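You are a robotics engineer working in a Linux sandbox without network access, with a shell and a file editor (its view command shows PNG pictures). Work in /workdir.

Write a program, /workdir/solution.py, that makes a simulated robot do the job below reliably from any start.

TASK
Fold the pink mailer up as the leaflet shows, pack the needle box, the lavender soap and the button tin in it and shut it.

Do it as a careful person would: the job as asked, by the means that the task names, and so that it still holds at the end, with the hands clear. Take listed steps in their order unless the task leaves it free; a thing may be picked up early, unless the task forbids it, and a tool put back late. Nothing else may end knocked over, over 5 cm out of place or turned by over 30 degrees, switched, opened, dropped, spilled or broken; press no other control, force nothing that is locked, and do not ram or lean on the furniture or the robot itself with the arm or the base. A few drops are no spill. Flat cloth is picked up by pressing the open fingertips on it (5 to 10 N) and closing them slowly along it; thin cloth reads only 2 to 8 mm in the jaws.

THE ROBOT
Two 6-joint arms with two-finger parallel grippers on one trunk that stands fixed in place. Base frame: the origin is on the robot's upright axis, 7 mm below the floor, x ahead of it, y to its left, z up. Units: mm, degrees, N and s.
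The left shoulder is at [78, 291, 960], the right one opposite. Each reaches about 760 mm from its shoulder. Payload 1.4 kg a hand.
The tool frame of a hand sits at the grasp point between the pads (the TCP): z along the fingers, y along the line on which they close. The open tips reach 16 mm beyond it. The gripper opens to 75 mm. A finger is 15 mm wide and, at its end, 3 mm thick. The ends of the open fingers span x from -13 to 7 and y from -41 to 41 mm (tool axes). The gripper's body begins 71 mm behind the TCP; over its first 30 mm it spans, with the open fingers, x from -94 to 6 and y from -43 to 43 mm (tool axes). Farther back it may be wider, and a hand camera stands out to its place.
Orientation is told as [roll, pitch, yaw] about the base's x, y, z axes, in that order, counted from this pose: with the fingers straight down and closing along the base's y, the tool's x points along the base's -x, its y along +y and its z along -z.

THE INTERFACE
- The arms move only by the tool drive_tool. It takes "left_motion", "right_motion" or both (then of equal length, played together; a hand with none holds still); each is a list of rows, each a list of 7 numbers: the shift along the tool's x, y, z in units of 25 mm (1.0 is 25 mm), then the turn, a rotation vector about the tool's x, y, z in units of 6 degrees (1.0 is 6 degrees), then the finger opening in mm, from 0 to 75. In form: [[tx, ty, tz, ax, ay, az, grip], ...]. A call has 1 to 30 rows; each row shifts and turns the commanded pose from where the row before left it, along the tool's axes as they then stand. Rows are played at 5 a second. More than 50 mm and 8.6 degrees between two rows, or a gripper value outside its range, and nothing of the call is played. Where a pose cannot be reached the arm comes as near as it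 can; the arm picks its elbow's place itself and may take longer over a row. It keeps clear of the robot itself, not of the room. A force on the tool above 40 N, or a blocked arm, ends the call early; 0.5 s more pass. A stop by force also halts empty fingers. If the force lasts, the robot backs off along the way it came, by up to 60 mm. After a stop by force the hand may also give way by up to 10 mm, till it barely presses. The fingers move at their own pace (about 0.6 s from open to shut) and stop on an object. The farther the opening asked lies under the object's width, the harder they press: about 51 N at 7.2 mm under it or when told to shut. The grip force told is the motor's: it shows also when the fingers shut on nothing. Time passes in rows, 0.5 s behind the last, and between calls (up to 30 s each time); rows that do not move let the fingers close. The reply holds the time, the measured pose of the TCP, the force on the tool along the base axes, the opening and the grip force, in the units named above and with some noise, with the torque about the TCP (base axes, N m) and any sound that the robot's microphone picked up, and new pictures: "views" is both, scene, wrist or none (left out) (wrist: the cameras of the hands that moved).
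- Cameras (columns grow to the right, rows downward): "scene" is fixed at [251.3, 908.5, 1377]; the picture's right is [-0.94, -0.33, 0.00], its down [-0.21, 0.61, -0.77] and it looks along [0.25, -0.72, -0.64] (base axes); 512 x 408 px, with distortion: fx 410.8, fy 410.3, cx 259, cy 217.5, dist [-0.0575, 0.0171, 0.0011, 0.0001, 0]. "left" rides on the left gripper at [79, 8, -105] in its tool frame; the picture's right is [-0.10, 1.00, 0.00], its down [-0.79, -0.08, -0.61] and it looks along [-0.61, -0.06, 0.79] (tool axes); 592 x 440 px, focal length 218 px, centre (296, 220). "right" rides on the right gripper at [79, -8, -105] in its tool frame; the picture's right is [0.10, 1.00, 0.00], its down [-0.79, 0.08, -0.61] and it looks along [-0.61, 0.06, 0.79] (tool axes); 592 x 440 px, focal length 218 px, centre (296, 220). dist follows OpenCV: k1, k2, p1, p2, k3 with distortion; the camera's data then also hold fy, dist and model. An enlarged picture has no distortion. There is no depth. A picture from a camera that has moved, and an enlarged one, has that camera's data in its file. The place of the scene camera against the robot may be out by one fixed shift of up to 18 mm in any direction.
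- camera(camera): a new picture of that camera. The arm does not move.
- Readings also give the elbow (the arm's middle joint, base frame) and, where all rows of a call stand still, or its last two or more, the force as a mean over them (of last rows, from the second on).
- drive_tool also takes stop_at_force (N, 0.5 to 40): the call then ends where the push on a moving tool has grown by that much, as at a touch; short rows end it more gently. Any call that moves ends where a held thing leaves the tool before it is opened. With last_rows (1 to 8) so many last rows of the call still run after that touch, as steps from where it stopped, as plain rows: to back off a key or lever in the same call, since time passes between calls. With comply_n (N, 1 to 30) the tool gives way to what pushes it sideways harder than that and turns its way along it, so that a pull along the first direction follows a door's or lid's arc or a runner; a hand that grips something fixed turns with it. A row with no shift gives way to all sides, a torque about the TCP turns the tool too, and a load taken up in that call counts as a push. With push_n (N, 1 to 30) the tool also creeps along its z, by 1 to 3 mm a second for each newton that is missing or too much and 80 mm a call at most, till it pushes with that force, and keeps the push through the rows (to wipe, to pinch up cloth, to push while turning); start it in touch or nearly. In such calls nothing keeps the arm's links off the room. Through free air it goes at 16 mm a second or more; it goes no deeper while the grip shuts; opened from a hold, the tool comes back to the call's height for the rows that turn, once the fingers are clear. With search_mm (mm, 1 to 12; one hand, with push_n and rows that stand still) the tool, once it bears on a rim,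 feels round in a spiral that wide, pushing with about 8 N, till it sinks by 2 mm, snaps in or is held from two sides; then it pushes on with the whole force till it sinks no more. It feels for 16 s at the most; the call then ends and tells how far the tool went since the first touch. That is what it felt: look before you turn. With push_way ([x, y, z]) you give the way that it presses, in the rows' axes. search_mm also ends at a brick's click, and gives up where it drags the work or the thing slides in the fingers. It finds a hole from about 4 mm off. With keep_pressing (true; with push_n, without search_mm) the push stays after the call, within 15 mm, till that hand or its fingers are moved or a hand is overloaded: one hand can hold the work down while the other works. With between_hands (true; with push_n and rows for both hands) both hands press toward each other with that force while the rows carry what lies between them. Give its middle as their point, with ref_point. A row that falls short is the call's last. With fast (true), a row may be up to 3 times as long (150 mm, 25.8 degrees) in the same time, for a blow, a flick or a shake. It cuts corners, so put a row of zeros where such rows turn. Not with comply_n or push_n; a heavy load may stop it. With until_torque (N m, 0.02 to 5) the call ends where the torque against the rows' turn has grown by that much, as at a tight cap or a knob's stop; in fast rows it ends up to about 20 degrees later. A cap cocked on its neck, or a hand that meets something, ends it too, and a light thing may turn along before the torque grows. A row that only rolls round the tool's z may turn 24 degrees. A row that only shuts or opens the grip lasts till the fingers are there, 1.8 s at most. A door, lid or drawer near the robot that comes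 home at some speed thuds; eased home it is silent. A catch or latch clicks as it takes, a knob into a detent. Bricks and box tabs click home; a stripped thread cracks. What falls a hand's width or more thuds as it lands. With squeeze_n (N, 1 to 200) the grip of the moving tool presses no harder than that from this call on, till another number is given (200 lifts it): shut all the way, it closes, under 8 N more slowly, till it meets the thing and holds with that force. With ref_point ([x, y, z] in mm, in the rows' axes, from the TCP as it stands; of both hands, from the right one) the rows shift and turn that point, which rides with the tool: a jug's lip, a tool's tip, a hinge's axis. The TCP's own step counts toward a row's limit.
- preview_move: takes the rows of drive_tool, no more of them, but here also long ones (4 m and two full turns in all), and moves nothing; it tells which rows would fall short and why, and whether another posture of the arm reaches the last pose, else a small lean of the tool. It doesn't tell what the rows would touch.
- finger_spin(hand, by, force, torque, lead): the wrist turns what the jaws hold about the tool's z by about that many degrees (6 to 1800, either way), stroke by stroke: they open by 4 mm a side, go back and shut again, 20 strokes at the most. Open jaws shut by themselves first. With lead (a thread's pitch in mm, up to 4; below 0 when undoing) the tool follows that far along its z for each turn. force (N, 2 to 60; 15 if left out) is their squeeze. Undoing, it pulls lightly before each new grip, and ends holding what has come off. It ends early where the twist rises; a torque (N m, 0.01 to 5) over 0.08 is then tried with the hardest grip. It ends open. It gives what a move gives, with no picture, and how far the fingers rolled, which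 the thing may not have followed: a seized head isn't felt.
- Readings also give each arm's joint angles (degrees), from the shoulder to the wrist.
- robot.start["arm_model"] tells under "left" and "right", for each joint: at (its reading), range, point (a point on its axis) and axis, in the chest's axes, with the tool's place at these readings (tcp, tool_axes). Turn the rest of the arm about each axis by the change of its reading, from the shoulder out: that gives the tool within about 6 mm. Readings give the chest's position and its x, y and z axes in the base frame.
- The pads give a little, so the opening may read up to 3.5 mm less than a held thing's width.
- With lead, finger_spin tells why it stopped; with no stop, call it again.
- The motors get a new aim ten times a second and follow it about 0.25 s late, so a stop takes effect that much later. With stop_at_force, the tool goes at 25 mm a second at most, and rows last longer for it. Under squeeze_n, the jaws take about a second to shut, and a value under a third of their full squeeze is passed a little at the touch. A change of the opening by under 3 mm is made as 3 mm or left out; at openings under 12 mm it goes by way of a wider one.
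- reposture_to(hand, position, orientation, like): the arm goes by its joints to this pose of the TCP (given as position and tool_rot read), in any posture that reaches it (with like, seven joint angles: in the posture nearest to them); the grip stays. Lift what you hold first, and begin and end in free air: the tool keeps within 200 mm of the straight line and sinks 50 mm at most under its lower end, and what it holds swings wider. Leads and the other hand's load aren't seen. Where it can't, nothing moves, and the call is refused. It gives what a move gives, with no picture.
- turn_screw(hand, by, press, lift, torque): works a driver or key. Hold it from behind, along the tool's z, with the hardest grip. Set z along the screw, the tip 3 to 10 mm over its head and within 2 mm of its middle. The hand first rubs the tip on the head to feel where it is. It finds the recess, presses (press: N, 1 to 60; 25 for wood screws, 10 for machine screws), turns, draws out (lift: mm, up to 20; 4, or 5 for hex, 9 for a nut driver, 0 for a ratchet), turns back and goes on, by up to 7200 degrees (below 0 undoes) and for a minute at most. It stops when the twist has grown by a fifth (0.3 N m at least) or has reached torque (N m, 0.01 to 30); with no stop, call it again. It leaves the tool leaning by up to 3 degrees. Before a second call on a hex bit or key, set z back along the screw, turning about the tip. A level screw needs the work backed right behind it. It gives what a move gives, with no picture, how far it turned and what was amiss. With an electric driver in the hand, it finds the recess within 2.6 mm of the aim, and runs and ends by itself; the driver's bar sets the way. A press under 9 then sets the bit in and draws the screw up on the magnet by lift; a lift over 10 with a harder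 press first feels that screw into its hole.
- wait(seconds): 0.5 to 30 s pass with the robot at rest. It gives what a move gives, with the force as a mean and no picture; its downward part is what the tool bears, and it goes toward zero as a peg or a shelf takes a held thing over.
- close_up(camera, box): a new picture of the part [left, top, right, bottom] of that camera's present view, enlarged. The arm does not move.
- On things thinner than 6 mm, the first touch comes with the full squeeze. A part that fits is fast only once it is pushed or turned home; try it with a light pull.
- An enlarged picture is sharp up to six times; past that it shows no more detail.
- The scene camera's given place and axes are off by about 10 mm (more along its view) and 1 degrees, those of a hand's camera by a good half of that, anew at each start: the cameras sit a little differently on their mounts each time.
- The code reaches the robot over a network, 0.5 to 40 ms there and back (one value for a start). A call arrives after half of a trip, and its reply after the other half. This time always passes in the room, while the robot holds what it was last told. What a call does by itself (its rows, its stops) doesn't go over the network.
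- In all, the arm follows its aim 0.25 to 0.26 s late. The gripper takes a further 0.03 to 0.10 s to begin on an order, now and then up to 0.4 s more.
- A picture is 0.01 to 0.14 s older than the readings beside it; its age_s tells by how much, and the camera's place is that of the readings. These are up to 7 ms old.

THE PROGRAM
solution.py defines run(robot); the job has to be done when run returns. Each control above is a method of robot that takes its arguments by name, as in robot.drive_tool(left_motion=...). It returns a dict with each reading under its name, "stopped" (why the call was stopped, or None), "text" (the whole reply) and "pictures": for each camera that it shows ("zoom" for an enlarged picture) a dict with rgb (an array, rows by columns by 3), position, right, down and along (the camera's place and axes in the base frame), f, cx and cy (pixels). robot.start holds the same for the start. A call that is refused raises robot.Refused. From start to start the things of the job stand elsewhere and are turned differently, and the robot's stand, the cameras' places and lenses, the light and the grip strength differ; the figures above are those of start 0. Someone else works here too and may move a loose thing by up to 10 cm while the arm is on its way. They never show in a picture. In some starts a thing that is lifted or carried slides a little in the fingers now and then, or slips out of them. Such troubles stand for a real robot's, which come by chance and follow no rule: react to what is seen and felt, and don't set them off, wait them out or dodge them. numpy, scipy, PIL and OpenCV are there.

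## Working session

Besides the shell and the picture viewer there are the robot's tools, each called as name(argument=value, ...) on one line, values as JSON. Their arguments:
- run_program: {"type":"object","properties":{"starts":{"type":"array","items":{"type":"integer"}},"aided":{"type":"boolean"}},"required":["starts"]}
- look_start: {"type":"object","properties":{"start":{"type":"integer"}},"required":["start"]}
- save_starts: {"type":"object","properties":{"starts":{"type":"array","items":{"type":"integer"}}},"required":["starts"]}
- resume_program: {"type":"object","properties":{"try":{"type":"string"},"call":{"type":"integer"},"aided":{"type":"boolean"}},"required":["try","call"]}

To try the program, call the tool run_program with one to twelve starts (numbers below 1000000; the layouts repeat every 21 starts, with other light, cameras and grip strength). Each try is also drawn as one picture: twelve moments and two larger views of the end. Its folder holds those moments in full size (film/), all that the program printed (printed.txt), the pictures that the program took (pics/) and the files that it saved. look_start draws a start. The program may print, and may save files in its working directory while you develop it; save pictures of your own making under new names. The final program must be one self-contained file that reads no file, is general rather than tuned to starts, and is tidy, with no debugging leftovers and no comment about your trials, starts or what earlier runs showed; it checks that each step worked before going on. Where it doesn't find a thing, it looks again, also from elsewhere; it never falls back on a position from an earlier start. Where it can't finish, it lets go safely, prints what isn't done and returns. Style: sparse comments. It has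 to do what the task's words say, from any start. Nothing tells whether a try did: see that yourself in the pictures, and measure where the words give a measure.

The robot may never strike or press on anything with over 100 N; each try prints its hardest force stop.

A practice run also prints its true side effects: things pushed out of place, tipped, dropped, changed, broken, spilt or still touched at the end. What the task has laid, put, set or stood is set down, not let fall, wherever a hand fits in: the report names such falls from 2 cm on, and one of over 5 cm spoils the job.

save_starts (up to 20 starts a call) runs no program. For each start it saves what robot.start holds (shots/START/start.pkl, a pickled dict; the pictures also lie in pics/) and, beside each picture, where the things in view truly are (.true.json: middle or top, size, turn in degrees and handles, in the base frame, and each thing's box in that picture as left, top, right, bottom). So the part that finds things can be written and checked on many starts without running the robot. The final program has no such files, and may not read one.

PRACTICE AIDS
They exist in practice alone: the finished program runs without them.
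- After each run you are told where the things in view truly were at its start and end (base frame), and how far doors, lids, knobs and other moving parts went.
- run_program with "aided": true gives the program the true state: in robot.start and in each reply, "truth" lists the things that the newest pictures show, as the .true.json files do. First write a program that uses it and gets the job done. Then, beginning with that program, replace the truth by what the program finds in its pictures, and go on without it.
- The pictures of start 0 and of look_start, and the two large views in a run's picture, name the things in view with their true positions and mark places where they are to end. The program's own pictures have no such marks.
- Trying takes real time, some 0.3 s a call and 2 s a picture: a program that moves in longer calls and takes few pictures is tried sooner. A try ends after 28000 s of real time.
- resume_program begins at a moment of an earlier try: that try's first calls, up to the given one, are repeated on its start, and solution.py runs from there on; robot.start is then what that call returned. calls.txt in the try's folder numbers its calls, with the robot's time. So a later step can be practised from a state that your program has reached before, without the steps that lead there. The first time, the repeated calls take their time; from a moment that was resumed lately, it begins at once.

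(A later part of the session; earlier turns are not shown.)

```bash
cd /workdir && python3 - <<'E'
import glob
fs=sorted(glob.glob('src/*.py'))
for f in fs:
    s=open(f).read().strip('\n');open(f,'w').write(s+('\n' if f==fs[-1] else '\n\n\n'))
E
./build.sh && grep -c DEBUG solution.py; awk 'length>130' solution.py | wc -l; mkdir -p bak/129 && cp src/*.py solution.py bak/129/
```

```text
0
0
```

run_program(starts=[106,109,110,113,116,117,118,122,124,119,108,121])

```text
start 106: the program ran to its end; ended at 1769 s after 746 calls; force stops 0; side effects: none; picture: runs/129_start106/film.png
truly, at the start (base frame, mm): pink mailer middle [431.0, 182.0, 739.0], turned -70.0 degrees; needle box middle [375.0, -245.0, 754.0], turned 26.0 degrees; pink mailer inside top [435.0, 183.0, 741.0], turned -70.0 degrees; lavender soap middle [339.0, -157.0, 754.0], turned 17.0 degrees; button tin middle [411.0, -333.0, 754.0], turned 22.0 degrees; pink mailer front wall middle [344.0, 150.0, 739.0], turned to 0.0 degrees (shut 90.0, open 0.0); pink mailer right front ear middle [386.0, 37.0, 739.0], turned to -0.0 degrees (shut 90.0, open 0.0); pink mailer left front ear middle [304.0, 263.0, 739.0], turned to -0.0 degrees (shut 90.0, open 0.0); pink mailer right outer wall middle [477.0, 55.0, 739.0], turned to -0.0 degrees (shut 90.0, open 0.0); pink mailer right wall top middle [491.0, 17.0, 739.0], turned to 0.0 degrees (shut 90.0, open 0.0); pink mailer left outer wall middle [385.0, 308.0, 739.0], turned to -0.0 degrees (shut 90.0, open 0.0); pink mailer right inner wall middle [504.0, -20.0, 739.0], turned to 0.0 degrees (shut 90.0, open 0.0); pink mailer back wall middle [519.0, 213.0, 739.0], turned to -0.0 degrees (shut 90.0, open 0.0);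 pink mailer right back ear middle [558.0, 100.0, 739.0], turned to 0.0 degrees (shut 90.0, open 0.0); pink mailer left wall top middle [372.0, 346.0, 739.0], turned to 0.0 degrees (shut 90.0, open 0.0); narrow cream board middle [375.0, -245.0, 742.0], turned 22.0 degrees
truly, at the end (base frame, mm): pink mailer middle [430.0, 6.0, 739.0], turned -65.0 degrees; narrow cream board middle [376.0, -245.0, 742.0], turned 22.0 degrees; pink mailer left wall top middle [389.0, 93.0, 812.0], turned to 90.8 degrees (shut 90.0, open 0.0); pink mailer left outer wall middle [388.0, 96.0, 776.0], turned to 89.6 degrees (shut 90.0, open 0.0); pink mailer left lid wing middle [394.0, 86.0, 783.0], turned to 89.6 degrees (shut 90.0, open 0.0); pink mailer left inner wall middle [391.0, 89.0, 776.0], turned to 88.6 degrees (shut 90.0, open 0.0); pink mailer right front ear middle [441.0, -93.0, 775.0], turned to 89.5 degrees (shut 90.0, open 0.0); pink mailer right wall top middle [470.0, -80.0, 812.0], turned to 91.6 degrees (shut 90.0, open 0.0); pink mailer right outer wall middle [471.0, -83.0, 776.0], turned to 89.6 degrees (shut 90.0, open 0.0); pink mailer right inner wall middle [468.0, -76.0, 776.0], turned to 87.9 degrees (shut 90.0, open 0.0); pink mailer right lid wing middle [468.0, -71.0, 783.0], turned to 90.9 degrees (shut 90.0, open 0.0)
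truly, parts that move: pink mailer front wall turns from 90 (shut) to 0 (open) degrees: 0 at the start, 0 to 150.1 on the way, 89.4 at the end; pink mailer right front ear turns from 90 (shut) to 0 (open) degrees: -0 at the start, -38.6 to 143.8 on the way, 89.5 at the end; pink mailer left front ear turns from 90 (shut) to 0 (open) degrees: -0 at the start, -38.6 to 145 on the way, 89.5 at the end; pink mailer right outer wall turns from 90 (shut) to 0 (open) degrees: -0 at the start, -1 to 92.3 on the way, 89.6 at the end; pink mailer right wall top turns from 90 (shut) to 0 (open) degrees: 0 at the start, -0.2 to 94.9 on the way, 91.6 at the end; pink mailer left outer wall turns from 90 (shut) to 0 (open) degrees: -0 at the start, -0 to 90.4 on the way, 89.6 at the end; pink mailer right inner wall turns from 90 (shut) to 0 (open) degrees: 0 at the start, 0 to 127.7 on the way, 87.9 at the end; pink mailer back wall turns from 90 (shut) to 0 (open) degrees: -0 at the start, -1.2 to 145.2 on the way, 90.9 at the end
The mailer is folded, packed and shut.

start 109: the program ran to its end; ended at 1732 s after 730 calls; force stops 0; side effects: none; picture: runs/129_start109/film.png
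truly, at the start (base frame, mm): pink mailer middle [402.0, 229.0, 732.0], turned -148.0 degrees; needle box middle [359.0, -264.0, 747.0], turned 16.0 degrees; pink mailer inside top [404.0, 225.0, 734.0], turned -148.0 degrees; lavender soap middle [338.0, -171.0, 747.0], turned 7.0 degrees; button tin middle [379.0, -357.0, 747.0], turned 12.0 degrees; narrow cream board middle [359.0, -264.0, 735.0], turned 12.0 degrees; pink mailer right outer wall middle [287.0, 158.0, 732.0], turned to -0.0 degrees (shut 90.0, open 0.0); pink mailer right wall top middle [253.0, 137.0, 732.0], turned to 0.0 degrees (shut 90.0, open 0.0); pink mailer right back ear middle [347.0, 88.0, 732.0], turned to 0.0 degrees (shut 90.0, open 0.0); pink mailer right inner wall middle [219.0, 117.0, 732.0], turned to 0.0 degrees (shut 90.0, open 0.0); pink mailer right front ear middle [251.0, 244.0, 732.0], turned to -0.0 degrees (shut 90.0, open 0.0); pink mailer back wall middle [450.0, 149.0, 732.0], turned to -0.0 degrees (shut 90.0, open 0.0); pink mailer right lid wing middle [401.0, 12.0, 732.0], turned to 0.0 degrees (shut 90.0, open 0.0); pink mailer front wall middle [353.0, 308.0, 732.0], turned to 0.0 degrees (shut 90.0, open 0.0); pink mailer lid middle [498.0, 72.0, 732.0], turned to -0.0 degrees (shut 90.0, open 0.0); pink mailer left back ear middle [552.0, 214.0, 732.0], turned to 0.0 degrees (shut 90.0, open 0.0)
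truly, at the end (base frame, mm): narrow cream board middle [359.0, -264.0, 735.0], turned 13.0 degrees; pink mailer right wall top middle [466.0, -134.0, 805.0], turned to 91.9 degrees (shut 90.0, open 0.0); pink mailer right front ear middle [436.0, -145.0, 768.0], turned to 89.5 degrees (shut 90.0, open 0.0); pink mailer right outer wall middle [467.0, -138.0, 769.0], turned to 89.6 degrees (shut 90.0, open 0.0); pink mailer right inner wall middle [465.0, -131.0, 769.0], turned to 87.5 degrees (shut 90.0, open 0.0); pink mailer right lid wing middle [464.0, -124.0, 776.0], turned to 95.1 degrees (shut 90.0, open 0.0); pink mailer front wall middle [380.0, -65.0, 768.0], turned to 89.3 degrees (shut 90.0, open 0.0); pink mailer tuck flap middle [382.0, -64.0, 768.0], turned to 88.2 degrees (shut 90.0, open 0.0); pink mailer left wall top middle [400.0, 44.0, 805.0], turned to 91.1 degrees (shut 90.0, open 0.0); pink mailer lid middle [433.0, -45.0, 803.0], turned to 91.4 degrees (shut 90.0, open 0.0); pink mailer left outer wall middle [399.0, 47.0, 769.0], turned to 89.6 degrees (shut 90.0, open 0.0)
truly, parts that move: pink mailer right outer wall turns from 90 (shut) to 0 (open) degrees: -0 at the start, -1.1 to 93.7 on the way, 89.6 at the end; pink mailer right wall top turns from 90 (shut) to 0 (open) degrees: 0 at the start, -0.5 to 94.7 on the way, 91.9 at the end; pink mailer right back ear turns from 90 (shut) to 0 (open) degrees: 0 at the start, -21.5 to 145.4 on the way, 89.5 at the end; pink mailer right inner wall turns from 90 (shut) to 0 (open) degrees: 0 at the start, 0 to 131 on the way, 87.5 at the end; pink mailer right front ear turns from 90 (shut) to 0 (open) degrees: -0 at the start, -41.6 to 145.3 on the way, 89.5 at the end; pink mailer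 back wall turns from 90 (shut) to 0 (open) degrees: -0 at the start, -1 to 144.6 on the way, 91 at the end; pink mailer right lid wing turns from 90 (shut) to 0 (open) degrees: 0 at the start, -0.6 to 163 on the way, 95.1 at the end; pink mailer front wall turns from 90 (shut) to 0 (open) degrees: 0 at the start, 0 to 150.9 on the way, 89.3 at the end
The mailer is folded, packed and shut.

start 110: the program ran to its end; ended at 2406 s after 982 calls; force stops 0; side effects: none; picture: runs/129_start110/film.png
truly, at the start (base frame, mm): pink mailer middle [447.0, 288.0, 734.0], turned -128.0 degrees; needle box middle [536.0, -220.0, 748.0], turned -111.0 degrees; pink mailer inside top [450.0, 286.0, 735.0], turned -128.0 degrees; lavender soap middle [622.0, -261.0, 749.0], turned -120.0 degrees; button tin middle [450.0, -180.0, 749.0], turned -115.0 degrees; pink mailer right inner wall middle [315.0, 120.0, 734.0], turned to 0.0 degrees (shut 90.0, open 0.0); pink mailer right wall top middle [339.0, 151.0, 734.0], turned to 0.0 degrees (shut 90.0, open 0.0); pink mailer right outer wall middle [364.0, 182.0, 734.0], turned to -0.0 degrees (shut 90.0, open 0.0); pink mailer right front ear middle [301.0, 250.0, 734.0], turned to -0.0 degrees (shut 90.0, open 0.0); pink mailer right back ear middle [445.0, 137.0, 734.0], turned to 0.0 degrees (shut 90.0, open 0.0); pink mailer front wall middle [374.0, 345.0, 734.0], turned to 0.0 degrees (shut 90.0, open 0.0); pink mailer right lid wing middle [521.0, 85.0, 734.0], turned to 0.0 degrees (shut 90.0, open 0.0); pink mailer back wall middle [520.0, 231.0, 734.0], turned to -0.0 degrees (shut 90.0, open 0.0); pink mailer lid middle [592.0, 174.0, 734.0], turned to -0.0 degrees (shut 90.0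, open 0.0); pink mailer left front ear middle [449.0, 439.0, 734.0], turned to -0.0 degrees (shut 90.0, open 0.0); pink mailer left outer wall middle [531.0, 394.0, 734.0], turned to -0.0 degrees (shut 90.0, open 0.0)
truly, at the end (base frame, mm): pink mailer middle [452.0, 41.0, 734.0], turned -85.0 degrees; needle box middle [440.0, 48.0, 743.0], turned -177.0 degrees; pink mailer left wall top middle [444.0, 136.0, 808.0], turned to 75.8 degrees (shut 90.0, open 0.0); pink mailer left outer wall middle [444.0, 139.0, 771.0], turned to 89.8 degrees (shut 90.0, open 0.0); pink mailer left lid wing middle [445.0, 125.0, 786.0], turned to 96.7 degrees (shut 90.0, open 0.0); pink mailer left inner wall middle [445.0, 133.0, 773.0], turned to 103.8 degrees (shut 90.0, open 0.0); narrow cream board middle [536.0, -220.0, 736.0], turned -115.0 degrees; pink mailer lid middle [454.0, 41.0, 813.0], turned to 83.4 degrees (shut 90.0, open 0.0); pink mailer tuck flap middle [399.0, 37.0, 786.0], turned to 95.5 degrees (shut 90.0, open 0.0); pink mailer right wall top middle [459.0, -54.0, 807.0], turned to 93.3 degrees (shut 90.0, open 0.0); pink mailer front wall middle [395.0, 37.0, 770.0], turned to 89.2 degrees (shut 90.0, open 0.0)
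truly, parts that move: pink mailer right inner wall turns from 90 (shut) to 0 (open) degrees: 0 at the start, 0 to 130.4 on the way, 86.2 at the end; pink mailer right wall top turns from 90 (shut) to 0 (open) degrees: 0 at the start, -0.1 to 94.9 on the way, 93.3 at the end; pink mailer right outer wall turns from 90 (shut) to 0 (open) degrees: -0 at the start, -3.7 to 91.9 on the way, 89.6 at the end; pink mailer right front ear turns from 90 (shut) to 0 (open) degrees: -0 at the start, -68.5 to 144 on the way, 89.5 at the end; pink mailer right back ear turns from 90 (shut) to 0 (open) degrees: 0 at the start, -22.1 to 146.4 on the way, 89.5 at the end; pink mailer front wall turns from 90 (shut) to 0 (open) degrees: 0 at the start, 0 to 158.4 on the way, 89.2 at the end; pink mailer right lid wing turns from 90 (shut) to 0 (open) degrees: 0 at the start, -0.6 to 163.4 on the way, 89.1 at the end; pink mailer back wall turns from 90 (shut) to 0 (open) degrees: -0 at the start, -0.7 to 144.8 on the way, 90.2 at the end
Stopped: press_lid keeps failing. Not done: shutting the mailer

start 113: the program ran to its end; ended at 1721 s after 717 calls; force stops 1, the hardest at 40 N; side effects: none; picture: runs/129_start113/film.png
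truly, at the start (base frame, mm): pink mailer middle [448.0, 91.0, 748.0], turned -105.0 degrees; needle box middle [539.0, -342.0, 762.0], turned 143.0 degrees; pink mailer inside top [452.0, 90.0, 749.0], turned -105.0 degrees; lavender soap middle [477.0, -414.0, 763.0], turned 134.0 degrees; button tin middle [601.0, -270.0, 763.0], turned 139.0 degrees; pink mailer right front ear middle [328.0, -1.0, 748.0], turned to -0.0 degrees (shut 90.0, open 0.0); pink mailer front wall middle [359.0, 115.0, 748.0], turned to 0.0 degrees (shut 90.0, open 0.0); pink mailer right outer wall middle [413.0, -40.0, 748.0], turned to -0.0 degrees (shut 90.0, open 0.0); pink mailer right wall top middle [403.0, -78.0, 748.0], turned to 0.0 degrees (shut 90.0, open 0.0); pink mailer right inner wall middle [392.0, -116.0, 748.0], turned to 0.0 degrees (shut 90.0, open 0.0); pink mailer left front ear middle [391.0, 231.0, 748.0], turned to -0.0 degrees (shut 90.0, open 0.0); pink mailer right back ear middle [505.0, -49.0, 748.0], turned to 0.0 degrees (shut 90.0, open 0.0); pink mailer back wall middle [538.0, 66.0, 748.0], turned to -0.0 degrees (shut 90.0, open 0.0); pink mailer left outer wall middle [483.0, 221.0, 748.0], turned to -0.0 degrees (shut 90.0, open 0.0); pink mailer left wall top middle [494.0, 260.0, 748.0], turned to 0.0 degrees (shut 90.0, open 0.0); pink mailer left back ear middle [568.0, 183.0, 748.0], turned to 0.0 degrees (shut 90.0, open 0.0)
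truly, at the end (base frame, mm): narrow cream board middle [540.0, -342.0, 750.0], turned 139.0 degrees; pink mailer right wall top middle [464.0, -114.0, 821.0], turned to 93.2 degrees (shut 90.0, open 0.0); pink mailer right front ear middle [434.0, -125.0, 783.0], turned to 89.5 degrees (shut 90.0, open 0.0); pink mailer right outer wall middle [465.0, -117.0, 785.0], turned to 89.6 degrees (shut 90.0, open 0.0); pink mailer left wall top middle [398.0, 64.0, 821.0], turned to 90.8 degrees (shut 90.0, open 0.0); pink mailer right inner wall middle [463.0, -111.0, 784.0], turned to 86.3 degrees (shut 90.0, open 0.0); pink mailer right lid wing middle [462.0, -105.0, 791.0], turned to 92.1 degrees (shut 90.0, open 0.0); pink mailer left outer wall middle [397.0, 67.0, 785.0], turned to 89.6 degrees (shut 90.0, open 0.0); pink mailer left lid wing middle [402.0, 57.0, 791.0], turned to 90.0 degrees (shut 90.0, open 0.0); pink mailer front wall middle [377.0, -45.0, 784.0], turned to 89.3 degrees (shut 90.0, open 0.0); pink mailer tuck flap middle [380.0, -44.0, 783.0], turned to 88.3 degrees (shut 90.0, open 0.0); pink mailer lid middle [431.0, -25.0, 818.0], turned to 91.4 degrees (shut 90.0, open 0.0)
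truly, parts that move: pink mailer right front ear turns from 90 (shut) to 0 (open) degrees: -0 at the start, -56.9 to 144.4 on the way, 89.5 at the end; pink mailer front wall turns from 90 (shut) to 0 (open) degrees: 0 at the start, 0 to 154.8 on the way, 89.3 at the end; pink mailer right outer wall turns from 90 (shut) to 0 (open) degrees: -0 at the start, -0.3 to 91.3 on the way, 89.6 at the end; pink mailer right wall top turns from 90 (shut) to 0 (open) degrees: 0 at the start, -0.7 to 94.9 on the way, 93.2 at the end; pink mailer right inner wall turns from 90 (shut) to 0 (open) degrees: 0 at the start, 0 to 130.4 on the way, 86.3 at the end; pink mailer left front ear turns from 90 (shut) to 0 (open) degrees: -0 at the start, -51.9 to 144.8 on the way, 89.5 at the end; pink mailer right back ear turns from 90 (shut) to 0 (open) degrees: 0 at the start, -14.4 to 143.8 on the way, 89.5 at the end; pink mailer back wall turns from 90 (shut) to 0 (open) degrees: -0 at the start, -0.9 to 142.1 on the way, 91 at the end
The mailer is folded, packed and shut.

start 116: the program ran to its end; ended at 1750 s after 726 calls; force stops 0; side effects: none; picture: runs/129_start116/film.png
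truly, at the start (base frame, mm): pink mailer middle [363.0, 178.0, 737.0], turned -151.0 degrees; needle box middle [429.0, -196.0, 752.0], turned 81.0 degrees; pink mailer inside top [365.0, 174.0, 739.0], turned -151.0 degrees; lavender soap middle [336.0, -175.0, 752.0], turned 72.0 degrees; button tin middle [521.0, -217.0, 752.0], turned 77.0 degrees; pink mailer right outer wall middle [245.0, 112.0, 737.0], turned to -0.0 degrees (shut 90.0, open 0.0); pink mailer right wall top middle [210.0, 93.0, 737.0], turned to -0.0 degrees (shut 90.0, open 0.0); pink mailer right inner wall middle [176.0, 74.0, 737.0], turned to -0.0 degrees (shut 90.0, open 0.0); pink mailer right back ear middle [302.0, 39.0, 737.0], turned to 0.0 degrees (shut 90.0, open 0.0); pink mailer right front ear middle [213.0, 200.0, 737.0], turned to -0.0 degrees (shut 90.0, open 0.0); pink mailer back wall middle [408.0, 96.0, 737.0], turned to -0.0 degrees (shut 90.0, open 0.0); pink mailer right lid wing middle [352.0, -39.0, 737.0], turned to 0.0 degrees (shut 90.0, open 0.0); pink mailer front wall middle [318.0, 259.0, 737.0], turned to 0.0 degrees (shut 90.0, open 0.0); pink mailer lid middle [452.0, 16.0, 737.0], turned to -0.0 degrees (shut 90.0, open 0.0); pink mailer left back ear middle [512.0, 156.0, 737.0], turned to 0.0 degrees (shut 90.0, open 0.0); pink mailer left outer wall middle [481.0, 243.0, 737.0], turned to -0.0 degrees (shut 90.0, open 0.0)
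truly, at the end (base frame, mm): pink mailer middle [441.0, 14.0, 737.0], turned -69.0 degrees; narrow cream board middle [429.0, -196.0, 740.0], turned 77.0 degrees; pink mailer left wall top middle [407.0, 103.0, 810.0], turned to 90.6 degrees (shut 90.0, open 0.0); pink mailer left outer wall middle [405.0, 106.0, 774.0], turned to 89.6 degrees (shut 90.0, open 0.0); pink mailer left lid wing middle [412.0, 95.0, 781.0], turned to 92.7 degrees (shut 90.0, open 0.0); pink mailer right front ear middle [446.0, -86.0, 773.0], turned to 89.5 degrees (shut 90.0, open 0.0); pink mailer right wall top middle [475.0, -74.0, 810.0], turned to 93.3 degrees (shut 90.0, open 0.0); pink mailer right outer wall middle [476.0, -78.0, 774.0], turned to 89.6 degrees (shut 90.0, open 0.0); pink mailer right inner wall middle [474.0, -71.0, 774.0], turned to 86.1 degrees (shut 90.0, open 0.0); pink mailer right lid wing middle [474.0, -65.0, 781.0], turned to 91.5 degrees (shut 90.0, open 0.0)
truly, parts that move: pink mailer right outer wall turns from 90 (shut) to 0 (open) degrees: -0 at the start, -2.7 to 90.4 on the way, 89.6 at the end; pink mailer right wall top turns from 90 (shut) to 0 (open) degrees: -0 at the start, -10.6 to 95 on the way, 93.3 at the end; pink mailer right inner wall turns from 90 (shut) to 0 (open) degrees: -0 at the start, -1.3 to 130.9 on the way, 86.1 at the end; pink mailer right back ear turns from 90 (shut) to 0 (open) degrees: 0 at the start, -31 to 145 on the way, 89.5 at the end; pink mailer right front ear turns from 90 (shut) to 0 (open) degrees: -0 at the start, -64.9 to 145.3 on the way, 89.5 at the end; pink mailer back wall turns from 90 (shut) to 0 (open) degrees: -0 at the start, -0 to 148.1 on the way, 90.9 at the end; pink mailer right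 lid wing turns from 90 (shut) to 0 (open) degrees: 0 at the start, -0.2 to 164.5 on the way, 91.5 at the end; pink mailer front wall turns from 90 (shut) to 0 (open) degrees: 0 at the start, 0 to 157.5 on the way, 89.4 at the end
The mailer is folded, packed and shut.

start 117: the program ran to its end; ended at 1727 s after 705 calls; force stops 0; side effects: none; picture: runs/129_start117/film.png
truly, at the start (base frame, mm): pink mailer middle [401.0, 77.0, 746.0], turned -139.0 degrees; needle box middle [497.0, -351.0, 761.0], turned 1.0 degrees; pink mailer inside top [403.0, 74.0, 748.0], turned -139.0 degrees; lavender soap middle [502.0, -256.0, 761.0], turned -8.0 degrees; button tin middle [492.0, -446.0, 761.0], turned -3.0 degrees; pink mailer right front ear middle [250.0, 68.0, 746.0], turned to -0.0 degrees (shut 90.0, open 0.0); pink mailer right outer wall middle [298.0, -11.0, 746.0], turned to -0.0 degrees (shut 90.0, open 0.0); pink mailer right wall top middle [268.0, -37.0, 746.0], turned to 0.0 degrees (shut 90.0, open 0.0); pink mailer right inner wall middle [238.0, -62.0, 746.0], turned to 0.0 degrees (shut 90.0, open 0.0); pink mailer front wall middle [340.0, 148.0, 746.0], turned to 0.0 degrees (shut 90.0, open 0.0); pink mailer right back ear middle [369.0, -70.0, 746.0], turned to 0.0 degrees (shut 90.0, open 0.0); pink mailer back wall middle [461.0, 7.0, 746.0], turned to -0.0 degrees (shut 90.0, open 0.0); pink mailer right lid wing middle [434.0, -137.0, 746.0], turned to 0.0 degrees (shut 90.0, open 0.0); pink mailer left front ear middle [432.0, 225.0, 746.0], turned to -0.0 degrees (shut 90.0, open 0.0); pink mailer lid middle [521.0, -62.0, 746.0], turned to -0.0 degrees (shut 90.0, open 0.0); pink mailer left outer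 wall middle [503.0, 166.0, 746.0], turned to -0.0 degrees (shut 90.0, open 0.0)
truly, at the end (base frame, mm): narrow cream board middle [497.0, -351.0, 749.0], turned -3.0 degrees; pink mailer right wall top middle [464.0, -106.0, 819.0], turned to 93.1 degrees (shut 90.0, open 0.0); pink mailer right front ear middle [434.0, -117.0, 782.0], turned to 89.5 degrees (shut 90.0, open 0.0); pink mailer right outer wall middle [465.0, -109.0, 783.0], turned to 89.6 degrees (shut 90.0, open 0.0); pink mailer left wall top middle [397.0, 72.0, 819.0], turned to 91.0 degrees (shut 90.0, open 0.0); pink mailer right inner wall middle [463.0, -103.0, 783.0], turned to 86.3 degrees (shut 90.0, open 0.0); pink mailer right lid wing middle [462.0, -95.0, 790.0], turned to 95.7 degrees (shut 90.0, open 0.0); pink mailer left outer wall middle [396.0, 75.0, 783.0], turned to 89.6 degrees (shut 90.0, open 0.0); pink mailer left lid wing middle [402.0, 65.0, 790.0], turned to 89.2 degrees (shut 90.0, open 0.0); pink mailer front wall middle [377.0, -37.0, 783.0], turned to 89.3 degrees (shut 90.0, open 0.0); pink mailer tuck flap middle [380.0, -36.0, 782.0], turned to 88.2 degrees (shut 90.0, open 0.0); pink mailer lid middle [431.0, -17.0, 817.0], turned to 91.5 degrees (shut 90.0, open 0.0)
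truly, parts that move: pink mailer right front ear turns from 90 (shut) to 0 (open) degrees: -0 at the start, -56 to 144.6 on the way, 89.5 at the end; pink mailer right outer wall turns from 90 (shut) to 0 (open) degrees: -0 at the start, -6.3 to 90.4 on the way, 89.6 at the end; pink mailer right wall top turns from 90 (shut) to 0 (open) degrees: 0 at the start, -0.9 to 94.9 on the way, 93.1 at the end; pink mailer right inner wall turns from 90 (shut) to 0 (open) degrees: 0 at the start, 0 to 131.2 on the way, 86.3 at the end; pink mailer front wall turns from 90 (shut) to 0 (open) degrees: 0 at the start, 0 to 154.5 on the way, 89.3 at the end; pink mailer right back ear turns from 90 (shut) to 0 (open) degrees: 0 at the start, -15.1 to 144.9 on the way, 89.5 at the end; pink mailer back wall turns from 90 (shut) to 0 (open) degrees: -0 at the start, -0.3 to 142.4 on the way, 90.9 at the end; pink mailer right lid wing turns from 90 (shut) to 0 (open) degrees: 0 at the start, -0.5 to 163.8 on the way, 95.7 at the end
The mailer is folded, packed and shut.

start 118: the program ran to its end; ended at 1769 s after 715 calls; force stops 0; side effects: none; picture: runs/129_start118/film.png
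truly, at the start (base frame, mm): pink mailer middle [427.0, 121.0, 746.0], turned -63.0 degrees; needle box middle [382.0, -280.0, 760.0], turned 104.0 degrees; pink mailer inside top [430.0, 123.0, 747.0], turned -63.0 degrees; lavender soap middle [289.0, -296.0, 761.0], turned 95.0 degrees; button tin middle [476.0, -264.0, 761.0], turned 100.0 degrees; pink mailer front wall middle [344.0, 79.0, 746.0], turned to 0.0 degrees (shut 90.0, open 0.0); narrow cream board middle [382.0, -280.0, 748.0], turned 100.0 degrees; pink mailer left front ear middle [291.0, 187.0, 746.0], turned to -0.0 degrees (shut 90.0, open 0.0); pink mailer right front ear middle [398.0, -28.0, 746.0], turned to -0.0 degrees (shut 90.0, open 0.0); pink mailer left outer wall middle [366.0, 241.0, 746.0], turned to -0.0 degrees (shut 90.0, open 0.0); pink mailer right outer wall middle [487.0, 0.0, 746.0], turned to -0.0 degrees (shut 90.0, open 0.0); pink mailer left wall top middle [348.0, 277.0, 746.0], turned to 0.0 degrees (shut 90.0, open 0.0); pink mailer back wall middle [510.0, 162.0, 746.0], turned to -0.0 degrees (shut 90.0, open 0.0); pink mailer right wall top middle [505.0, -36.0, 746.0], turned to 0.0 degrees (shut 90.0, open 0.0); pink mailer right inner wall middle [522.0, -71.0, 746.0], turned to 0.0 degrees (shut 90.0, open 0.0); pink mailer left inner wall middle [331.0, 312.0, 746.0], turned to 0.0 degrees (shut 90.0, open 0.0)
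truly, at the end (base frame, mm): pink mailer middle [416.0, -15.0, 746.0], turned -67.0 degrees; narrow cream board middle [383.0, -280.0, 748.0], turned 100.0 degrees; pink mailer right wall top middle [452.0, -103.0, 819.0], turned to 93.8 degrees (shut 90.0, open 0.0); pink mailer right front ear middle [423.0, -115.0, 781.0], turned to 89.5 degrees (shut 90.0, open 0.0); pink mailer right outer wall middle [453.0, -106.0, 783.0], turned to 89.6 degrees (shut 90.0, open 0.0); pink mailer left wall top middle [379.0, 73.0, 819.0], turned to 90.8 degrees (shut 90.0, open 0.0); pink mailer right lid wing middle [451.0, -95.0, 790.0], turned to 89.2 degrees (shut 90.0, open 0.0); pink mailer right inner wall middle [451.0, -99.0, 783.0], turned to 85.6 degrees (shut 90.0, open 0.0); pink mailer left back ear middle [408.0, 85.0, 781.0], turned to 89.5 degrees (shut 90.0, open 0.0); pink mailer left outer wall middle [378.0, 76.0, 783.0], turned to 89.6 degrees (shut 90.0, open 0.0); pink mailer left lid wing middle [384.0, 67.0, 790.0], turned to 89.9 degrees (shut 90.0, open 0.0); pink mailer front wall middle [363.0, -36.0, 782.0], turned to 89.3 degrees (shut 90.0, open 0.0); pink mailer tuck flap middle [366.0, -35.0, 781.0], turned to 88.2 degrees (shut 90.0, open 0.0); pink mailer lid middle [416.0, -15.0, 817.0], turned to 91.4 degrees (shut 90.0, open 0.0)
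truly, parts that move: pink mailer front wall turns from 90 (shut) to 0 (open) degrees: 0 at the start, 0 to 150.7 on the way, 89.3 at the end; pink mailer left front ear turns from 90 (shut) to 0 (open) degrees: -0 at the start, -41.3 to 144.6 on the way, 89.5 at the end; pink mailer right front ear turns from 90 (shut) to 0 (open) degrees: -0 at the start, -41.3 to 144.6 on the way, 89.5 at the end; pink mailer left outer wall turns from 90 (shut) to 0 (open) degrees: -0 at the start, -0 to 90.3 on the way, 89.6 at the end; pink mailer right outer wall turns from 90 (shut) to 0 (open) degrees: -0 at the start, -0 to 93 on the way, 89.6 at the end; pink mailer left wall top turns from 90 (shut) to 0 (open) degrees: 0 at the start, -0.7 to 94.1 on the way, 90.8 at the end; pink mailer back wall turns from 90 (shut) to 0 (open) degrees: -0 at the start, -1.2 to 143 on the way, 91 at the end; pink mailer right wall top turns from 90 (shut) to 0 (open) degrees: 0 at the start, -1.4 to 94.9 on the way, 93.8 at the end
The mailer is folded, packed and shut.

start 122: the program ran to its end; ended at 1880 s after 773 calls; force stops 0; side effects: none; picture: runs/129_start122/film.png
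truly, at the start (base frame, mm): pink mailer middle [473.0, 138.0, 739.0], turned -36.0 degrees; needle box middle [463.0, -274.0, 753.0], turned -169.0 degrees; pink mailer inside top [475.0, 142.0, 740.0], turned -36.0 degrees; lavender soap middle [475.0, -368.0, 754.0], turned -178.0 degrees; button tin middle [451.0, -179.0, 754.0], turned -173.0 degrees; pink mailer left front ear middle [322.0, 136.0, 739.0], turned to -0.0 degrees (shut 90.0, open 0.0); pink mailer front wall middle [418.0, 64.0, 739.0], turned to 0.0 degrees (shut 90.0, open 0.0); pink mailer left outer wall middle [364.0, 218.0, 739.0], turned to -0.0 degrees (shut 90.0, open 0.0); pink mailer left wall top middle [332.0, 242.0, 739.0], turned to 0.0 degrees (shut 90.0, open 0.0); pink mailer left inner wall middle [300.0, 265.0, 739.0], turned to 0.0 degrees (shut 90.0, open 0.0); pink mailer right front ear middle [515.0, -7.0, 739.0], turned to -0.0 degrees (shut 90.0, open 0.0); pink mailer left back ear middle [430.0, 283.0, 739.0], turned to 0.0 degrees (shut 90.0, open 0.0); pink mailer back wall middle [528.0, 213.0, 739.0], turned to -0.0 degrees (shut 90.0, open 0.0); pink mailer right outer wall middle [582.0, 59.0, 739.0], turned to -0.0 degrees (shut 90.0, open 0.0); narrow cream board middle [463.0, -274.0, 741.0], turned -173.0 degrees; pink mailer right wall top middle [614.0, 35.0, 739.0], turned to 0.0 degrees (shut 90.0, open 0.0)
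truly, at the end (base frame, mm): pink mailer middle [421.0, -2.0, 739.0], turned -72.0 degrees; narrow cream board middle [464.0, -273.0, 741.0], turned -173.0 degrees; pink mailer left wall top middle [391.0, 88.0, 812.0], turned to 90.4 degrees (shut 90.0, open 0.0); pink mailer left outer wall middle [390.0, 92.0, 775.0], turned to 89.6 degrees (shut 90.0, open 0.0); pink mailer left lid wing middle [395.0, 81.0, 782.0], turned to 90.1 degrees (shut 90.0, open 0.0); pink mailer right wall top middle [450.0, -92.0, 811.0], turned to 92.9 degrees (shut 90.0, open 0.0); pink mailer right outer wall middle [451.0, -96.0, 775.0], turned to 89.7 degrees (shut 90.0, open 0.0); pink mailer right inner wall middle [449.0, -89.0, 775.0], turned to 87.2 degrees (shut 90.0, open 0.0)
truly, parts that move: pink mailer left front ear turns from 90 (shut) to 0 (open) degrees: -0 at the start, -43.4 to 145.4 on the way, 89.5 at the end; pink mailer front wall turns from 90 (shut) to 0 (open) degrees: 0 at the start, 0 to 151.2 on the way, 89.3 at the end; pink mailer left outer wall turns from 90 (shut) to 0 (open) degrees: -0 at the start, -0 to 90.4 on the way, 89.6 at the end; pink mailer left wall top turns from 90 (shut) to 0 (open) degrees: 0 at the start, -0.7 to 92.9 on the way, 90.4 at the end; pink mailer left inner wall turns from 90 (shut) to 0 (open) degrees: 0 at the start, 0 to 131.5 on the way, 89 at the end; pink mailer right front ear turns from 90 (shut) to 0 (open) degrees: -0 at the start, -43.4 to 143.2 on the way, 89.5 at the end; pink mailer left back ear turns from 90 (shut) to 0 (open) degrees: 0 at the start, -37.9 to 142.6 on the way, 89.5 at the end; pink mailer back wall turns from 90 (shut) to 0 (open) degrees: -0 at the start, -1.2 to 149.8 on the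 way, 90.9 at the end
The mailer is folded, packed and shut.

start 124: the program ran to its end; ended at 1996 s after 837 calls; force stops 0; side effects: none; picture: runs/129_start124/film.png
truly, at the start (base frame, mm): pink mailer middle [446.0, 123.0, 738.0], turned -93.0 degrees; needle box middle [478.0, -289.0, 752.0], turned 49.0 degrees; pink mailer inside top [450.0, 123.0, 739.0], turned -93.0 degrees; lavender soap middle [411.0, -222.0, 753.0], turned 40.0 degrees; button tin middle [545.0, -357.0, 753.0], turned 45.0 degrees; pink mailer right front ear middle [349.0, 8.0, 738.0], turned to -0.0 degrees (shut 90.0, open 0.0); narrow cream board middle [478.0, -289.0, 740.0], turned 45.0 degrees; pink mailer front wall middle [353.0, 128.0, 738.0], turned to 0.0 degrees (shut 90.0, open 0.0); pink mailer right inner wall middle [436.0, -90.0, 738.0], turned to 0.0 degrees (shut 90.0, open 0.0); pink mailer right outer wall middle [439.0, -11.0, 738.0], turned to -0.0 degrees (shut 90.0, open 0.0); pink mailer right wall top middle [438.0, -51.0, 738.0], turned to 0.0 degrees (shut 90.0, open 0.0); pink mailer left front ear middle [360.0, 248.0, 738.0], turned to -0.0 degrees (shut 90.0, open 0.0); pink mailer right back ear middle [532.0, -1.0, 738.0], turned to 0.0 degrees (shut 90.0, open 0.0); pink mailer back wall middle [539.0, 119.0, 738.0], turned to -0.0 degrees (shut 90.0, open 0.0); pink mailer left outer wall middle [452.0, 258.0, 738.0], turned to -0.0 degrees (shut 90.0, open 0.0); pink mailer left wall top middle [454.0, 298.0, 738.0], turned to 0.0 degrees (shut 90.0, open 0.0)
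truly, at the end (base frame, mm): narrow cream board middle [478.0, -289.0, 740.0], turned 45.0 degrees; pink mailer left wall top middle [385.0, 88.0, 811.0], turned to 88.3 degrees (shut 90.0, open 0.0); pink mailer right wall top middle [456.0, -89.0, 811.0], turned to 93.1 degrees (shut 90.0, open 0.0); pink mailer right front ear middle [426.0, -100.0, 773.0], turned to 89.5 degrees (shut 90.0, open 0.0); pink mailer left outer wall middle [384.0, 91.0, 775.0], turned to 89.6 degrees (shut 90.0, open 0.0); pink mailer right outer wall middle [457.0, -92.0, 775.0], turned to 89.6 degrees (shut 90.0, open 0.0); pink mailer left lid wing middle [390.0, 81.0, 782.0], turned to 89.7 degrees (shut 90.0, open 0.0); pink mailer right inner wall middle [454.0, -85.0, 775.0], turned to 86.3 degrees (shut 90.0, open 0.0); pink mailer right lid wing middle [455.0, -80.0, 781.0], turned to 90.0 degrees (shut 90.0, open 0.0)
truly, parts that move: pink mailer right front ear turns from 90 (shut) to 0 (open) degrees: -0 at the start, -67.6 to 144.9 on the way, 89.5 at the end; pink mailer front wall turns from 90 (shut) to 0 (open) degrees: 0 at the start, 0 to 158.3 on the way, 89.3 at the end; pink mailer right inner wall turns from 90 (shut) to 0 (open) degrees: 0 at the start, 0 to 131.2 on the way, 86.3 at the end; pink mailer right outer wall turns from 90 (shut) to 0 (open) degrees: -0 at the start, -2.4 to 91.7 on the way, 89.6 at the end; pink mailer right wall top turns from 90 (shut) to 0 (open) degrees: 0 at the start, -0.3 to 94.2 on the way, 93.1 at the end; pink mailer left front ear turns from 90 (shut) to 0 (open) degrees: -0 at the start, -68.2 to 144.7 on the way, 89.5 at the end; pink mailer right back ear turns from 90 (shut) to 0 (open) degrees: 0 at the start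, -19.2 to 145.4 on the way, 89.5 at the end; pink mailer back wall turns from 90 (shut) to 0 (open) degrees: -0 at the start, -1.2 to 143.6 on the way, 91 at the end
The mailer is folded, packed and shut.

start 119: the program ran to its end; ended at 2863 s after 1161 calls; force stops 0; side effects: none; picture: runs/129_start119/film.png
truly, at the start (base frame, mm): pink mailer middle [331.0, 326.0, 742.0], turned -72.0 degrees; needle box middle [515.0, -26.0, 757.0], turned -94.0 degrees; pink mailer inside top [334.0, 328.0, 744.0], turned -72.0 degrees; lavender soap middle [609.0, -39.0, 757.0], turned -103.0 degrees; button tin middle [421.0, -12.0, 757.0], turned -98.0 degrees; pink mailer back wall middle [419.0, 355.0, 742.0], turned to -0.0 degrees (shut 90.0, open 0.0); pink mailer right outer wall middle [373.0, 198.0, 742.0], turned to -0.0 degrees (shut 90.0, open 0.0); pink mailer front wall middle [242.0, 298.0, 742.0], turned to 0.0 degrees (shut 90.0, open 0.0); pink mailer right back ear middle [455.0, 241.0, 742.0], turned to 0.0 degrees (shut 90.0, open 0.0); pink mailer right front ear middle [281.0, 184.0, 742.0], turned to -0.0 degrees (shut 90.0, open 0.0); pink mailer right wall top middle [385.0, 160.0, 742.0], turned to 0.0 degrees (shut 90.0, open 0.0); pink mailer left outer wall middle [289.0, 455.0, 742.0], turned to -0.0 degrees (shut 90.0, open 0.0); pink mailer left back ear middle [380.0, 469.0, 742.0], turned to 0.0 degrees (shut 90.0, open 0.0); pink mailer lid middle [506.0, 384.0, 742.0], turned to -0.0 degrees (shut 90.0, open 0.0); pink mailer right inner wall middle [397.0, 123.0, 742.0], turned to 0.0 degrees (shut 90.0, open 0.0); pink mailer left front ear middle [206.0, 412.0, 742.0], turned to -0.0 degrees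 (shut 90.0, open 0.0)
truly, at the end (base frame, mm): pink mailer middle [377.0, 200.0, 742.0], turned -66.0 degrees; pink mailer left wall top middle [338.0, 286.0, 816.0], turned to 84.0 degrees (shut 90.0, open 0.0); pink mailer left lid wing middle [338.0, 278.0, 798.0], turned to 89.2 degrees (shut 90.0, open 0.0); pink mailer left outer wall middle [336.0, 289.0, 779.0], turned to 89.7 degrees (shut 90.0, open 0.0); pink mailer left inner wall middle [339.0, 283.0, 780.0], turned to 95.4 degrees (shut 90.0, open 0.0); pink mailer lid middle [378.0, 200.0, 825.0], turned to 78.9 degrees (shut 90.0, open 0.0); pink mailer back wall middle [428.0, 223.0, 779.0], turned to 91.0 degrees (shut 90.0, open 0.0); pink mailer tuck flap middle [328.0, 178.0, 801.0], turned to 99.0 degrees (shut 90.0, open 0.0); pink mailer front wall middle [325.0, 176.0, 778.0], turned to 88.9 degrees (shut 90.0, open 0.0); pink mailer right lid wing middle [409.0, 121.0, 798.0], turned to 94.2 degrees (shut 90.0, open 0.0); pink mailer right front ear middle [388.0, 97.0, 778.0], turned to 83.5 degrees (shut 90.0, open 0.0); pink mailer right inner wall middle [428.0, 86.0, 805.0], turned to 75.4 degrees (shut 90.0, open 0.0); pink mailer right outer wall middle [430.0, 83.0, 764.0], turned to 36.4 degrees (shut 90.0, open 0.0); pink mailer right wall top middle [442.0, 56.0, 789.0], turned to 46.8 degrees (shut 90.0, open 0.0)
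truly, parts that move: pink mailer back wall turns from 90 (shut) to 0 (open) degrees: -0 at the start, -1.3 to 145.1 on the way, 91 at the end; pink mailer right outer wall turns from 90 (shut) to 0 (open) degrees: -0 at the start, -6.2 to 94.2 on the way, 36.4 at the end; pink mailer front wall turns from 90 (shut) to 0 (open) degrees: 0 at the start, 0 to 144.5 on the way, 88.9 at the end; pink mailer right back ear turns from 90 (shut) to 0 (open) degrees: 0 at the start, -22.7 to 146.1 on the way, 86.5 at the end; pink mailer right front ear turns from 90 (shut) to 0 (open) degrees: -0 at the start, -21.1 to 145.3 on the way, 83.5 at the end; pink mailer right wall top turns from 90 (shut) to 0 (open) degrees: 0 at the start, -0.2 to 91.2 on the way, 46.8 at the end; pink mailer left outer wall turns from 90 (shut) to 0 (open) degrees: -0 at the start, -0 to 90.3 on the way, 89.7 at the end; pink mailer left back ear turns from 90 (shut) to 0 (open) degrees: 0 at the start, -22.7 to 145 on the way, 89.5 at the end
Stopped: start_wing keeps failing. Not done: shutting the mailer

start 108: the program ran to its end; ended at 1923 s after 790 calls; force stops 0; side effects: none; picture: runs/129_start108/film.png
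truly, at the start (base frame, mm): pink mailer middle [438.0, 219.0, 741.0], turned -35.0 degrees; needle box middle [556.0, -175.0, 755.0], turned -98.0 degrees; pink mailer inside top [440.0, 222.0, 742.0], turned -35.0 degrees; lavender soap middle [649.0, -195.0, 756.0], turned -107.0 degrees; button tin middle [464.0, -155.0, 756.0], turned -102.0 degrees; pink mailer left front ear middle [287.0, 212.0, 741.0], turned to -0.0 degrees (shut 90.0, open 0.0); pink mailer front wall middle [385.0, 143.0, 741.0], turned to 0.0 degrees (shut 90.0, open 0.0); narrow cream board middle [556.0, -175.0, 743.0], turned -102.0 degrees; pink mailer left outer wall middle [327.0, 296.0, 741.0], turned to -0.0 degrees (shut 90.0, open 0.0); pink mailer left wall top middle [294.0, 318.0, 741.0], turned to 0.0 degrees (shut 90.0, open 0.0); pink mailer right front ear middle [485.0, 75.0, 741.0], turned to -0.0 degrees (shut 90.0, open 0.0); pink mailer left inner wall middle [262.0, 341.0, 741.0], turned to 0.0 degrees (shut 90.0, open 0.0); pink mailer left back ear middle [391.0, 363.0, 741.0], turned to 0.0 degrees (shut 90.0, open 0.0); pink mailer back wall middle [491.0, 295.0, 741.0], turned to -0.0 degrees (shut 90.0, open 0.0); pink mailer right outer wall middle [549.0, 142.0, 741.0], turned to -0.0 degrees (shut 90.0, open 0.0); pink mailer right wall top middle [582.0, 119.0, 741.0], turned to 0.0 degrees (shut 90.0, open 0.0)
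truly, at the end (base frame, mm): pink mailer middle [416.0, 127.0, 741.0], turned -70.0 degrees; pink mailer left wall top middle [383.0, 216.0, 814.0], turned to 91.0 degrees (shut 90.0, open 0.0); pink mailer left outer wall middle [381.0, 219.0, 778.0], turned to 89.6 degrees (shut 90.0, open 0.0); pink mailer left lid wing middle [387.0, 209.0, 784.0], turned to 89.2 degrees (shut 90.0, open 0.0); pink mailer lid middle [416.0, 127.0, 811.0], turned to 91.4 degrees (shut 90.0, open 0.0); pink mailer back wall middle [468.0, 146.0, 777.0], turned to 91.0 degrees (shut 90.0, open 0.0); pink mailer tuck flap middle [365.0, 108.0, 776.0], turned to 88.3 degrees (shut 90.0, open 0.0); pink mailer front wall middle [362.0, 107.0, 777.0], turned to 89.3 degrees (shut 90.0, open 0.0); narrow cream board middle [557.0, -175.0, 743.0], turned -102.0 degrees; pink mailer right wall top middle [449.0, 37.0, 814.0], turned to 93.0 degrees (shut 90.0, open 0.0)
truly, parts that move: pink mailer left front ear turns from 90 (shut) to 0 (open) degrees: -0 at the start, -46.3 to 145.1 on the way, 89.5 at the end; pink mailer front wall turns from 90 (shut) to 0 (open) degrees: 0 at the start, 0 to 152.1 on the way, 89.3 at the end; pink mailer left outer wall turns from 90 (shut) to 0 (open) degrees: -0 at the start, -0 to 90.3 on the way, 89.6 at the end; pink mailer left wall top turns from 90 (shut) to 0 (open) degrees: 0 at the start, -0.3 to 94.4 on the way, 91 at the end; pink mailer right front ear turns from 90 (shut) to 0 (open) degrees: -0 at the start, -46.3 to 143.1 on the way, 89.5 at the end; pink mailer left inner wall turns from 90 (shut) to 0 (open) degrees: 0 at the start, 0 to 131.8 on the way, 88.5 at the end; pink mailer left back ear turns from 90 (shut) to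 0 (open) degrees: 0 at the start, -21.4 to 143.4 on the way, 89.5 at the end; pink mailer back wall turns from 90 (shut) to 0 (open) degrees: -0 at the start, -1.1 to 144.5 on the way, 91 at the end
The mailer is folded, packed and shut.

start 121: the program ran to its end; ended at 2214 s after 914 calls; force stops 1, the hardest at 40 N; side effects: none; picture: runs/129_start121/film.png
truly, at the start (base frame, mm): pink mailer middle [457.0, 249.0, 734.0], turned 156.0 degrees; needle box middle [520.0, -233.0, 748.0], turned 21.0 degrees; pink mailer inside top [455.0, 245.0, 735.0], turned 156.0 degrees; lavender soap middle [492.0, -142.0, 749.0], turned 12.0 degrees; button tin middle [547.0, -324.0, 749.0], turned 17.0 degrees; pink mailer right lid wing middle [277.0, 128.0, 734.0], turned to 0.0 degrees (shut 90.0, open 0.0); pink mailer right back ear middle [310.0, 215.0, 734.0], turned to 0.0 degrees (shut 90.0, open 0.0); pink mailer lid middle [381.0, 81.0, 734.0], turned to -0.0 degrees (shut 90.0, open 0.0); pink mailer back wall middle [419.0, 164.0, 734.0], turned to -0.0 degrees (shut 90.0, open 0.0); pink mailer tuck flap middle [346.0, 1.0, 734.0], turned to -0.0 degrees (shut 90.0, open 0.0); pink mailer right outer wall middle [334.0, 304.0, 734.0], turned to -0.0 degrees (shut 90.0, open 0.0); pink mailer right wall top middle [297.0, 321.0, 734.0], turned to 0.0 degrees (shut 90.0, open 0.0); pink mailer right inner wall middle [261.0, 337.0, 734.0], turned to 0.0 degrees (shut 90.0, open 0.0); pink mailer left lid wing middle [486.0, 35.0, 734.0], turned to 0.0 degrees (shut 90.0, open 0.0); pink mailer left back ear middle [529.0, 116.0, 734.0], turned to 0.0 degrees (shut 90.0, open 0.0); pink mailer right front ear middle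 [385.0, 382.0, 734.0], turned to -0.0 degrees (shut 90.0, open 0.0)
truly, at the end (base frame, mm): pink mailer middle [408.0, 104.0, 734.0], turned -69.0 degrees; pink mailer left wall top middle [375.0, 193.0, 807.0], turned to 90.8 degrees (shut 90.0, open 0.0); pink mailer left outer wall middle [373.0, 197.0, 771.0], turned to 89.6 degrees (shut 90.0, open 0.0); pink mailer left lid wing middle [380.0, 185.0, 778.0], turned to 94.0 degrees (shut 90.0, open 0.0); pink mailer left inner wall middle [376.0, 190.0, 771.0], turned to 88.6 degrees (shut 90.0, open 0.0); narrow cream board middle [520.0, -234.0, 736.0], turned 17.0 degrees; pink mailer lid middle [408.0, 104.0, 805.0], turned to 91.4 degrees (shut 90.0, open 0.0); pink mailer back wall middle [460.0, 124.0, 771.0], turned to 91.0 degrees (shut 90.0, open 0.0); pink mailer front wall middle [355.0, 84.0, 770.0], turned to 89.3 degrees (shut 90.0, open 0.0)
truly, parts that move: pink mailer right lid wing turns from 90 (shut) to 0 (open) degrees: 0 at the start, -0.9 to 167.9 on the way, 93.6 at the end; pink mailer right back ear turns from 90 (shut) to 0 (open) degrees: 0 at the start, -24.2 to 145.2 on the way, 89.5 at the end; pink mailer lid turns from 90 (shut) to 0 (open) degrees: -0 at the start, -81.3 to 104.7 on the way, 91.4 at the end; pink mailer back wall turns from 90 (shut) to 0 (open) degrees: -0 at the start, -0.7 to 145.7 on the way, 91 at the end; pink mailer tuck flap turns from 90 (shut) to 0 (open) degrees: -0 at the start, -0 to 124.7 on the way, 88.3 at the end; pink mailer right outer wall turns from 90 (shut) to 0 (open) degrees: -0 at the start, -1.5 to 91.5 on the way, 89.6 at the end; pink mailer right wall top turns from 90 (shut) to 0 (open) degrees: 0 at the start, -7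 to 94.8 on the way, 93.4 at the end; pink mailer right inner wall turns from 90 (shut) to 0 (open) degrees: 0 at the start, 0 to 130.2 on the way, 86 at the end
The mailer is folded, packed and shut.
```

```bash
cd /workdir; cat exp/zv.py; grep -n "def rolled" -B1 -A14 src/30_model.py; ls runs/129_start110/pics | grep zoom.png | tr '\n' ' '; echo; ls runs/129_start119/pics | grep zoom.png | tr '\n' ' '; grep -c . runs/129_start110/calls.txt; grep close_up runs/129_start110/calls.txt | cut -d' ' -f1 | tr '\n' ' '; echo;  grep close_up runs/129_start119/calls.txt | cut -d' ' -f1 | tr '\n' ' '
```

```text
import cv2,numpy as np,sys,glob
run,kind,lo,hi=sys.argv[1],sys.argv[2],int(sys.argv[3]),int(sys.argv[4])
fs=sorted((int(f.split('/')[-1].split('_')[0]),f) for k in kind.split(',') for f in glob.glob(f'/workdir/runs/{run}/pics/*_{k}.png'))
ims=[]
for n,f in fs:
    if lo<=n<=hi:
        im=cv2.resize(cv2.imread(f),(360,290));cv2.putText(im,str(n),(5,20),0,.7,(0,0,255),2);ims.append(im)
ims=ims[:20]
while len(ims)%4: ims.append(ims[0]*0)
cv2.imwrite('/workdir/v/a.png',np.vstack([np.hstack(ims[i:i+4]) for i in range(0,len(ims),4)]))
135-
136:    def rolled(self, side):
137-        """Whether a side has caught: else its outer wall would have sprung back."""
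138-        return self['outer', side] > 78
139-
140-    def latched(self):
141-        """The angles of the creases that the rolled sides and the front wall hold fast."""
142-        fast = {crease: 89 if crease in ('front', 'back') else 90
143-                for side in (-1, 1) if self.rolled(side) for crease in ('front', 'back', *side_panels(side))}
144-        return fast | ({'tuck': 178 - self['lid']} if self['lid'] > 77 else {})
145-
146-    def tipped(self, roll):
147-        """The mailer tilted over its floor's front edge, or below 0 over the back edge."""
148-        return Mailer([*self.state[:4], roll, *self.state[5:]])
149-
150-    def toppled(self):
060_zoom.png 1010_zoom.png 1029_zoom.png 1047_zoom.png 135_zoom.png 146_zoom.png 163_zoom.png 187_zoom.png 210_zoom.png 233_zoom.png 242_zoom.png 264_zoom.png 286_zoom.png 308_zoom.png 330_zoom.png 353_zoom.png 375_zoom.png 388_zoom.png 410_zoom.png 425_zoom.png 436_zoom.png 447_zoom.png 468_zoom.png 504_zoom.png 518_zoom.png 539_zoom.png 572_zoom.png 578_zoom.png 595_zoom.png 601_zoom.png 628_zoom.png 633_zoom.png 659_zoom.png 665_zoom.png 687_zoom.png 711_zoom.png 720_zoom.png 742_zoom.png 758_zoom.png 771_zoom.png 794_zoom.png 806_zoom.png 827_zoom.png 838_zoom.png 859_zoom.png 877_zoom.png 904_zoom.png 921_zoom.png 939_zoom.png 956_zoom.png 973_zoom.png 992_zoom.png 
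057_zoom.png 072_zoom.png 1004_zoom.png 1015_zoom.png 1032_zoom.png 1054_zoom.png 1068_zoom.png 1080_zoom.png 1104_zoom.png 1116_zoom.png 1139_zoom.png 1161_zoom.png 1175_zoom.png 1184_zoom.png 1193_zoom.png 1203_zoom.png 1212_zoom.png 1221_zoom.png 1230_zoom.png 149_zoom.png 172_zoom.png 195_zoom.png 206_zoom.png 231_zoom.png 243_zoom.png 254_zoom.png 264_zoom.png 286_zoom.png 296_zoom.png 306_zoom.png 329_zoom.png 339_zoom.png 360_zoom.png 382_zoom.png 406_zoom.png 431_zoom.png 442_zoom.png 452_zoom.png 467_zoom.png 478_zoom.png 489_zoom.png 510_zoom.png 521_zoom.png 560_zoom.png 575_zoom.png 598_zoom.png 623_zoom.png 629_zoom.png 640_zoom.png 666_zoom.png 671_zoom.png 682_zoom.png 707_zoom.png 713_zoom.png 737_zoom.png 761_zoom.png 772_zoom.png 796_zoom.png 813_zoom.png 827_zoom.png 840_zoom.png 862_zoom.png 874_zoom.png 894_zoom.png 913_zoom.png 941_zoom.png 954_zoom.png 968_zoom.png 981_zoom.png 993_zoom.png 982
45 107 117 132 153 174 195 204 224 244 265 286 308 329 341 362 376 386 397 417 451 465 485 517 523 539 545 571 576 602 607 629 652 661 682 698 711 733 745 765 776 796 814 840 857 874 891 908 926 944 962 980 
42 53 117 138 159 169 192 203 213 222 243 252 261 283 292 312 333 356 380 390 400 414 424 435 455 466 503 518 540 565 570 581 606 611 622 647 652 676 699 710 733 750 764 776 798 809 829 848 875 888 901 914 926 937 948 964 986 1000 1011 1035 1047 1069 1091 1105 1114 1123 1132 1141 1150 1159 
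```

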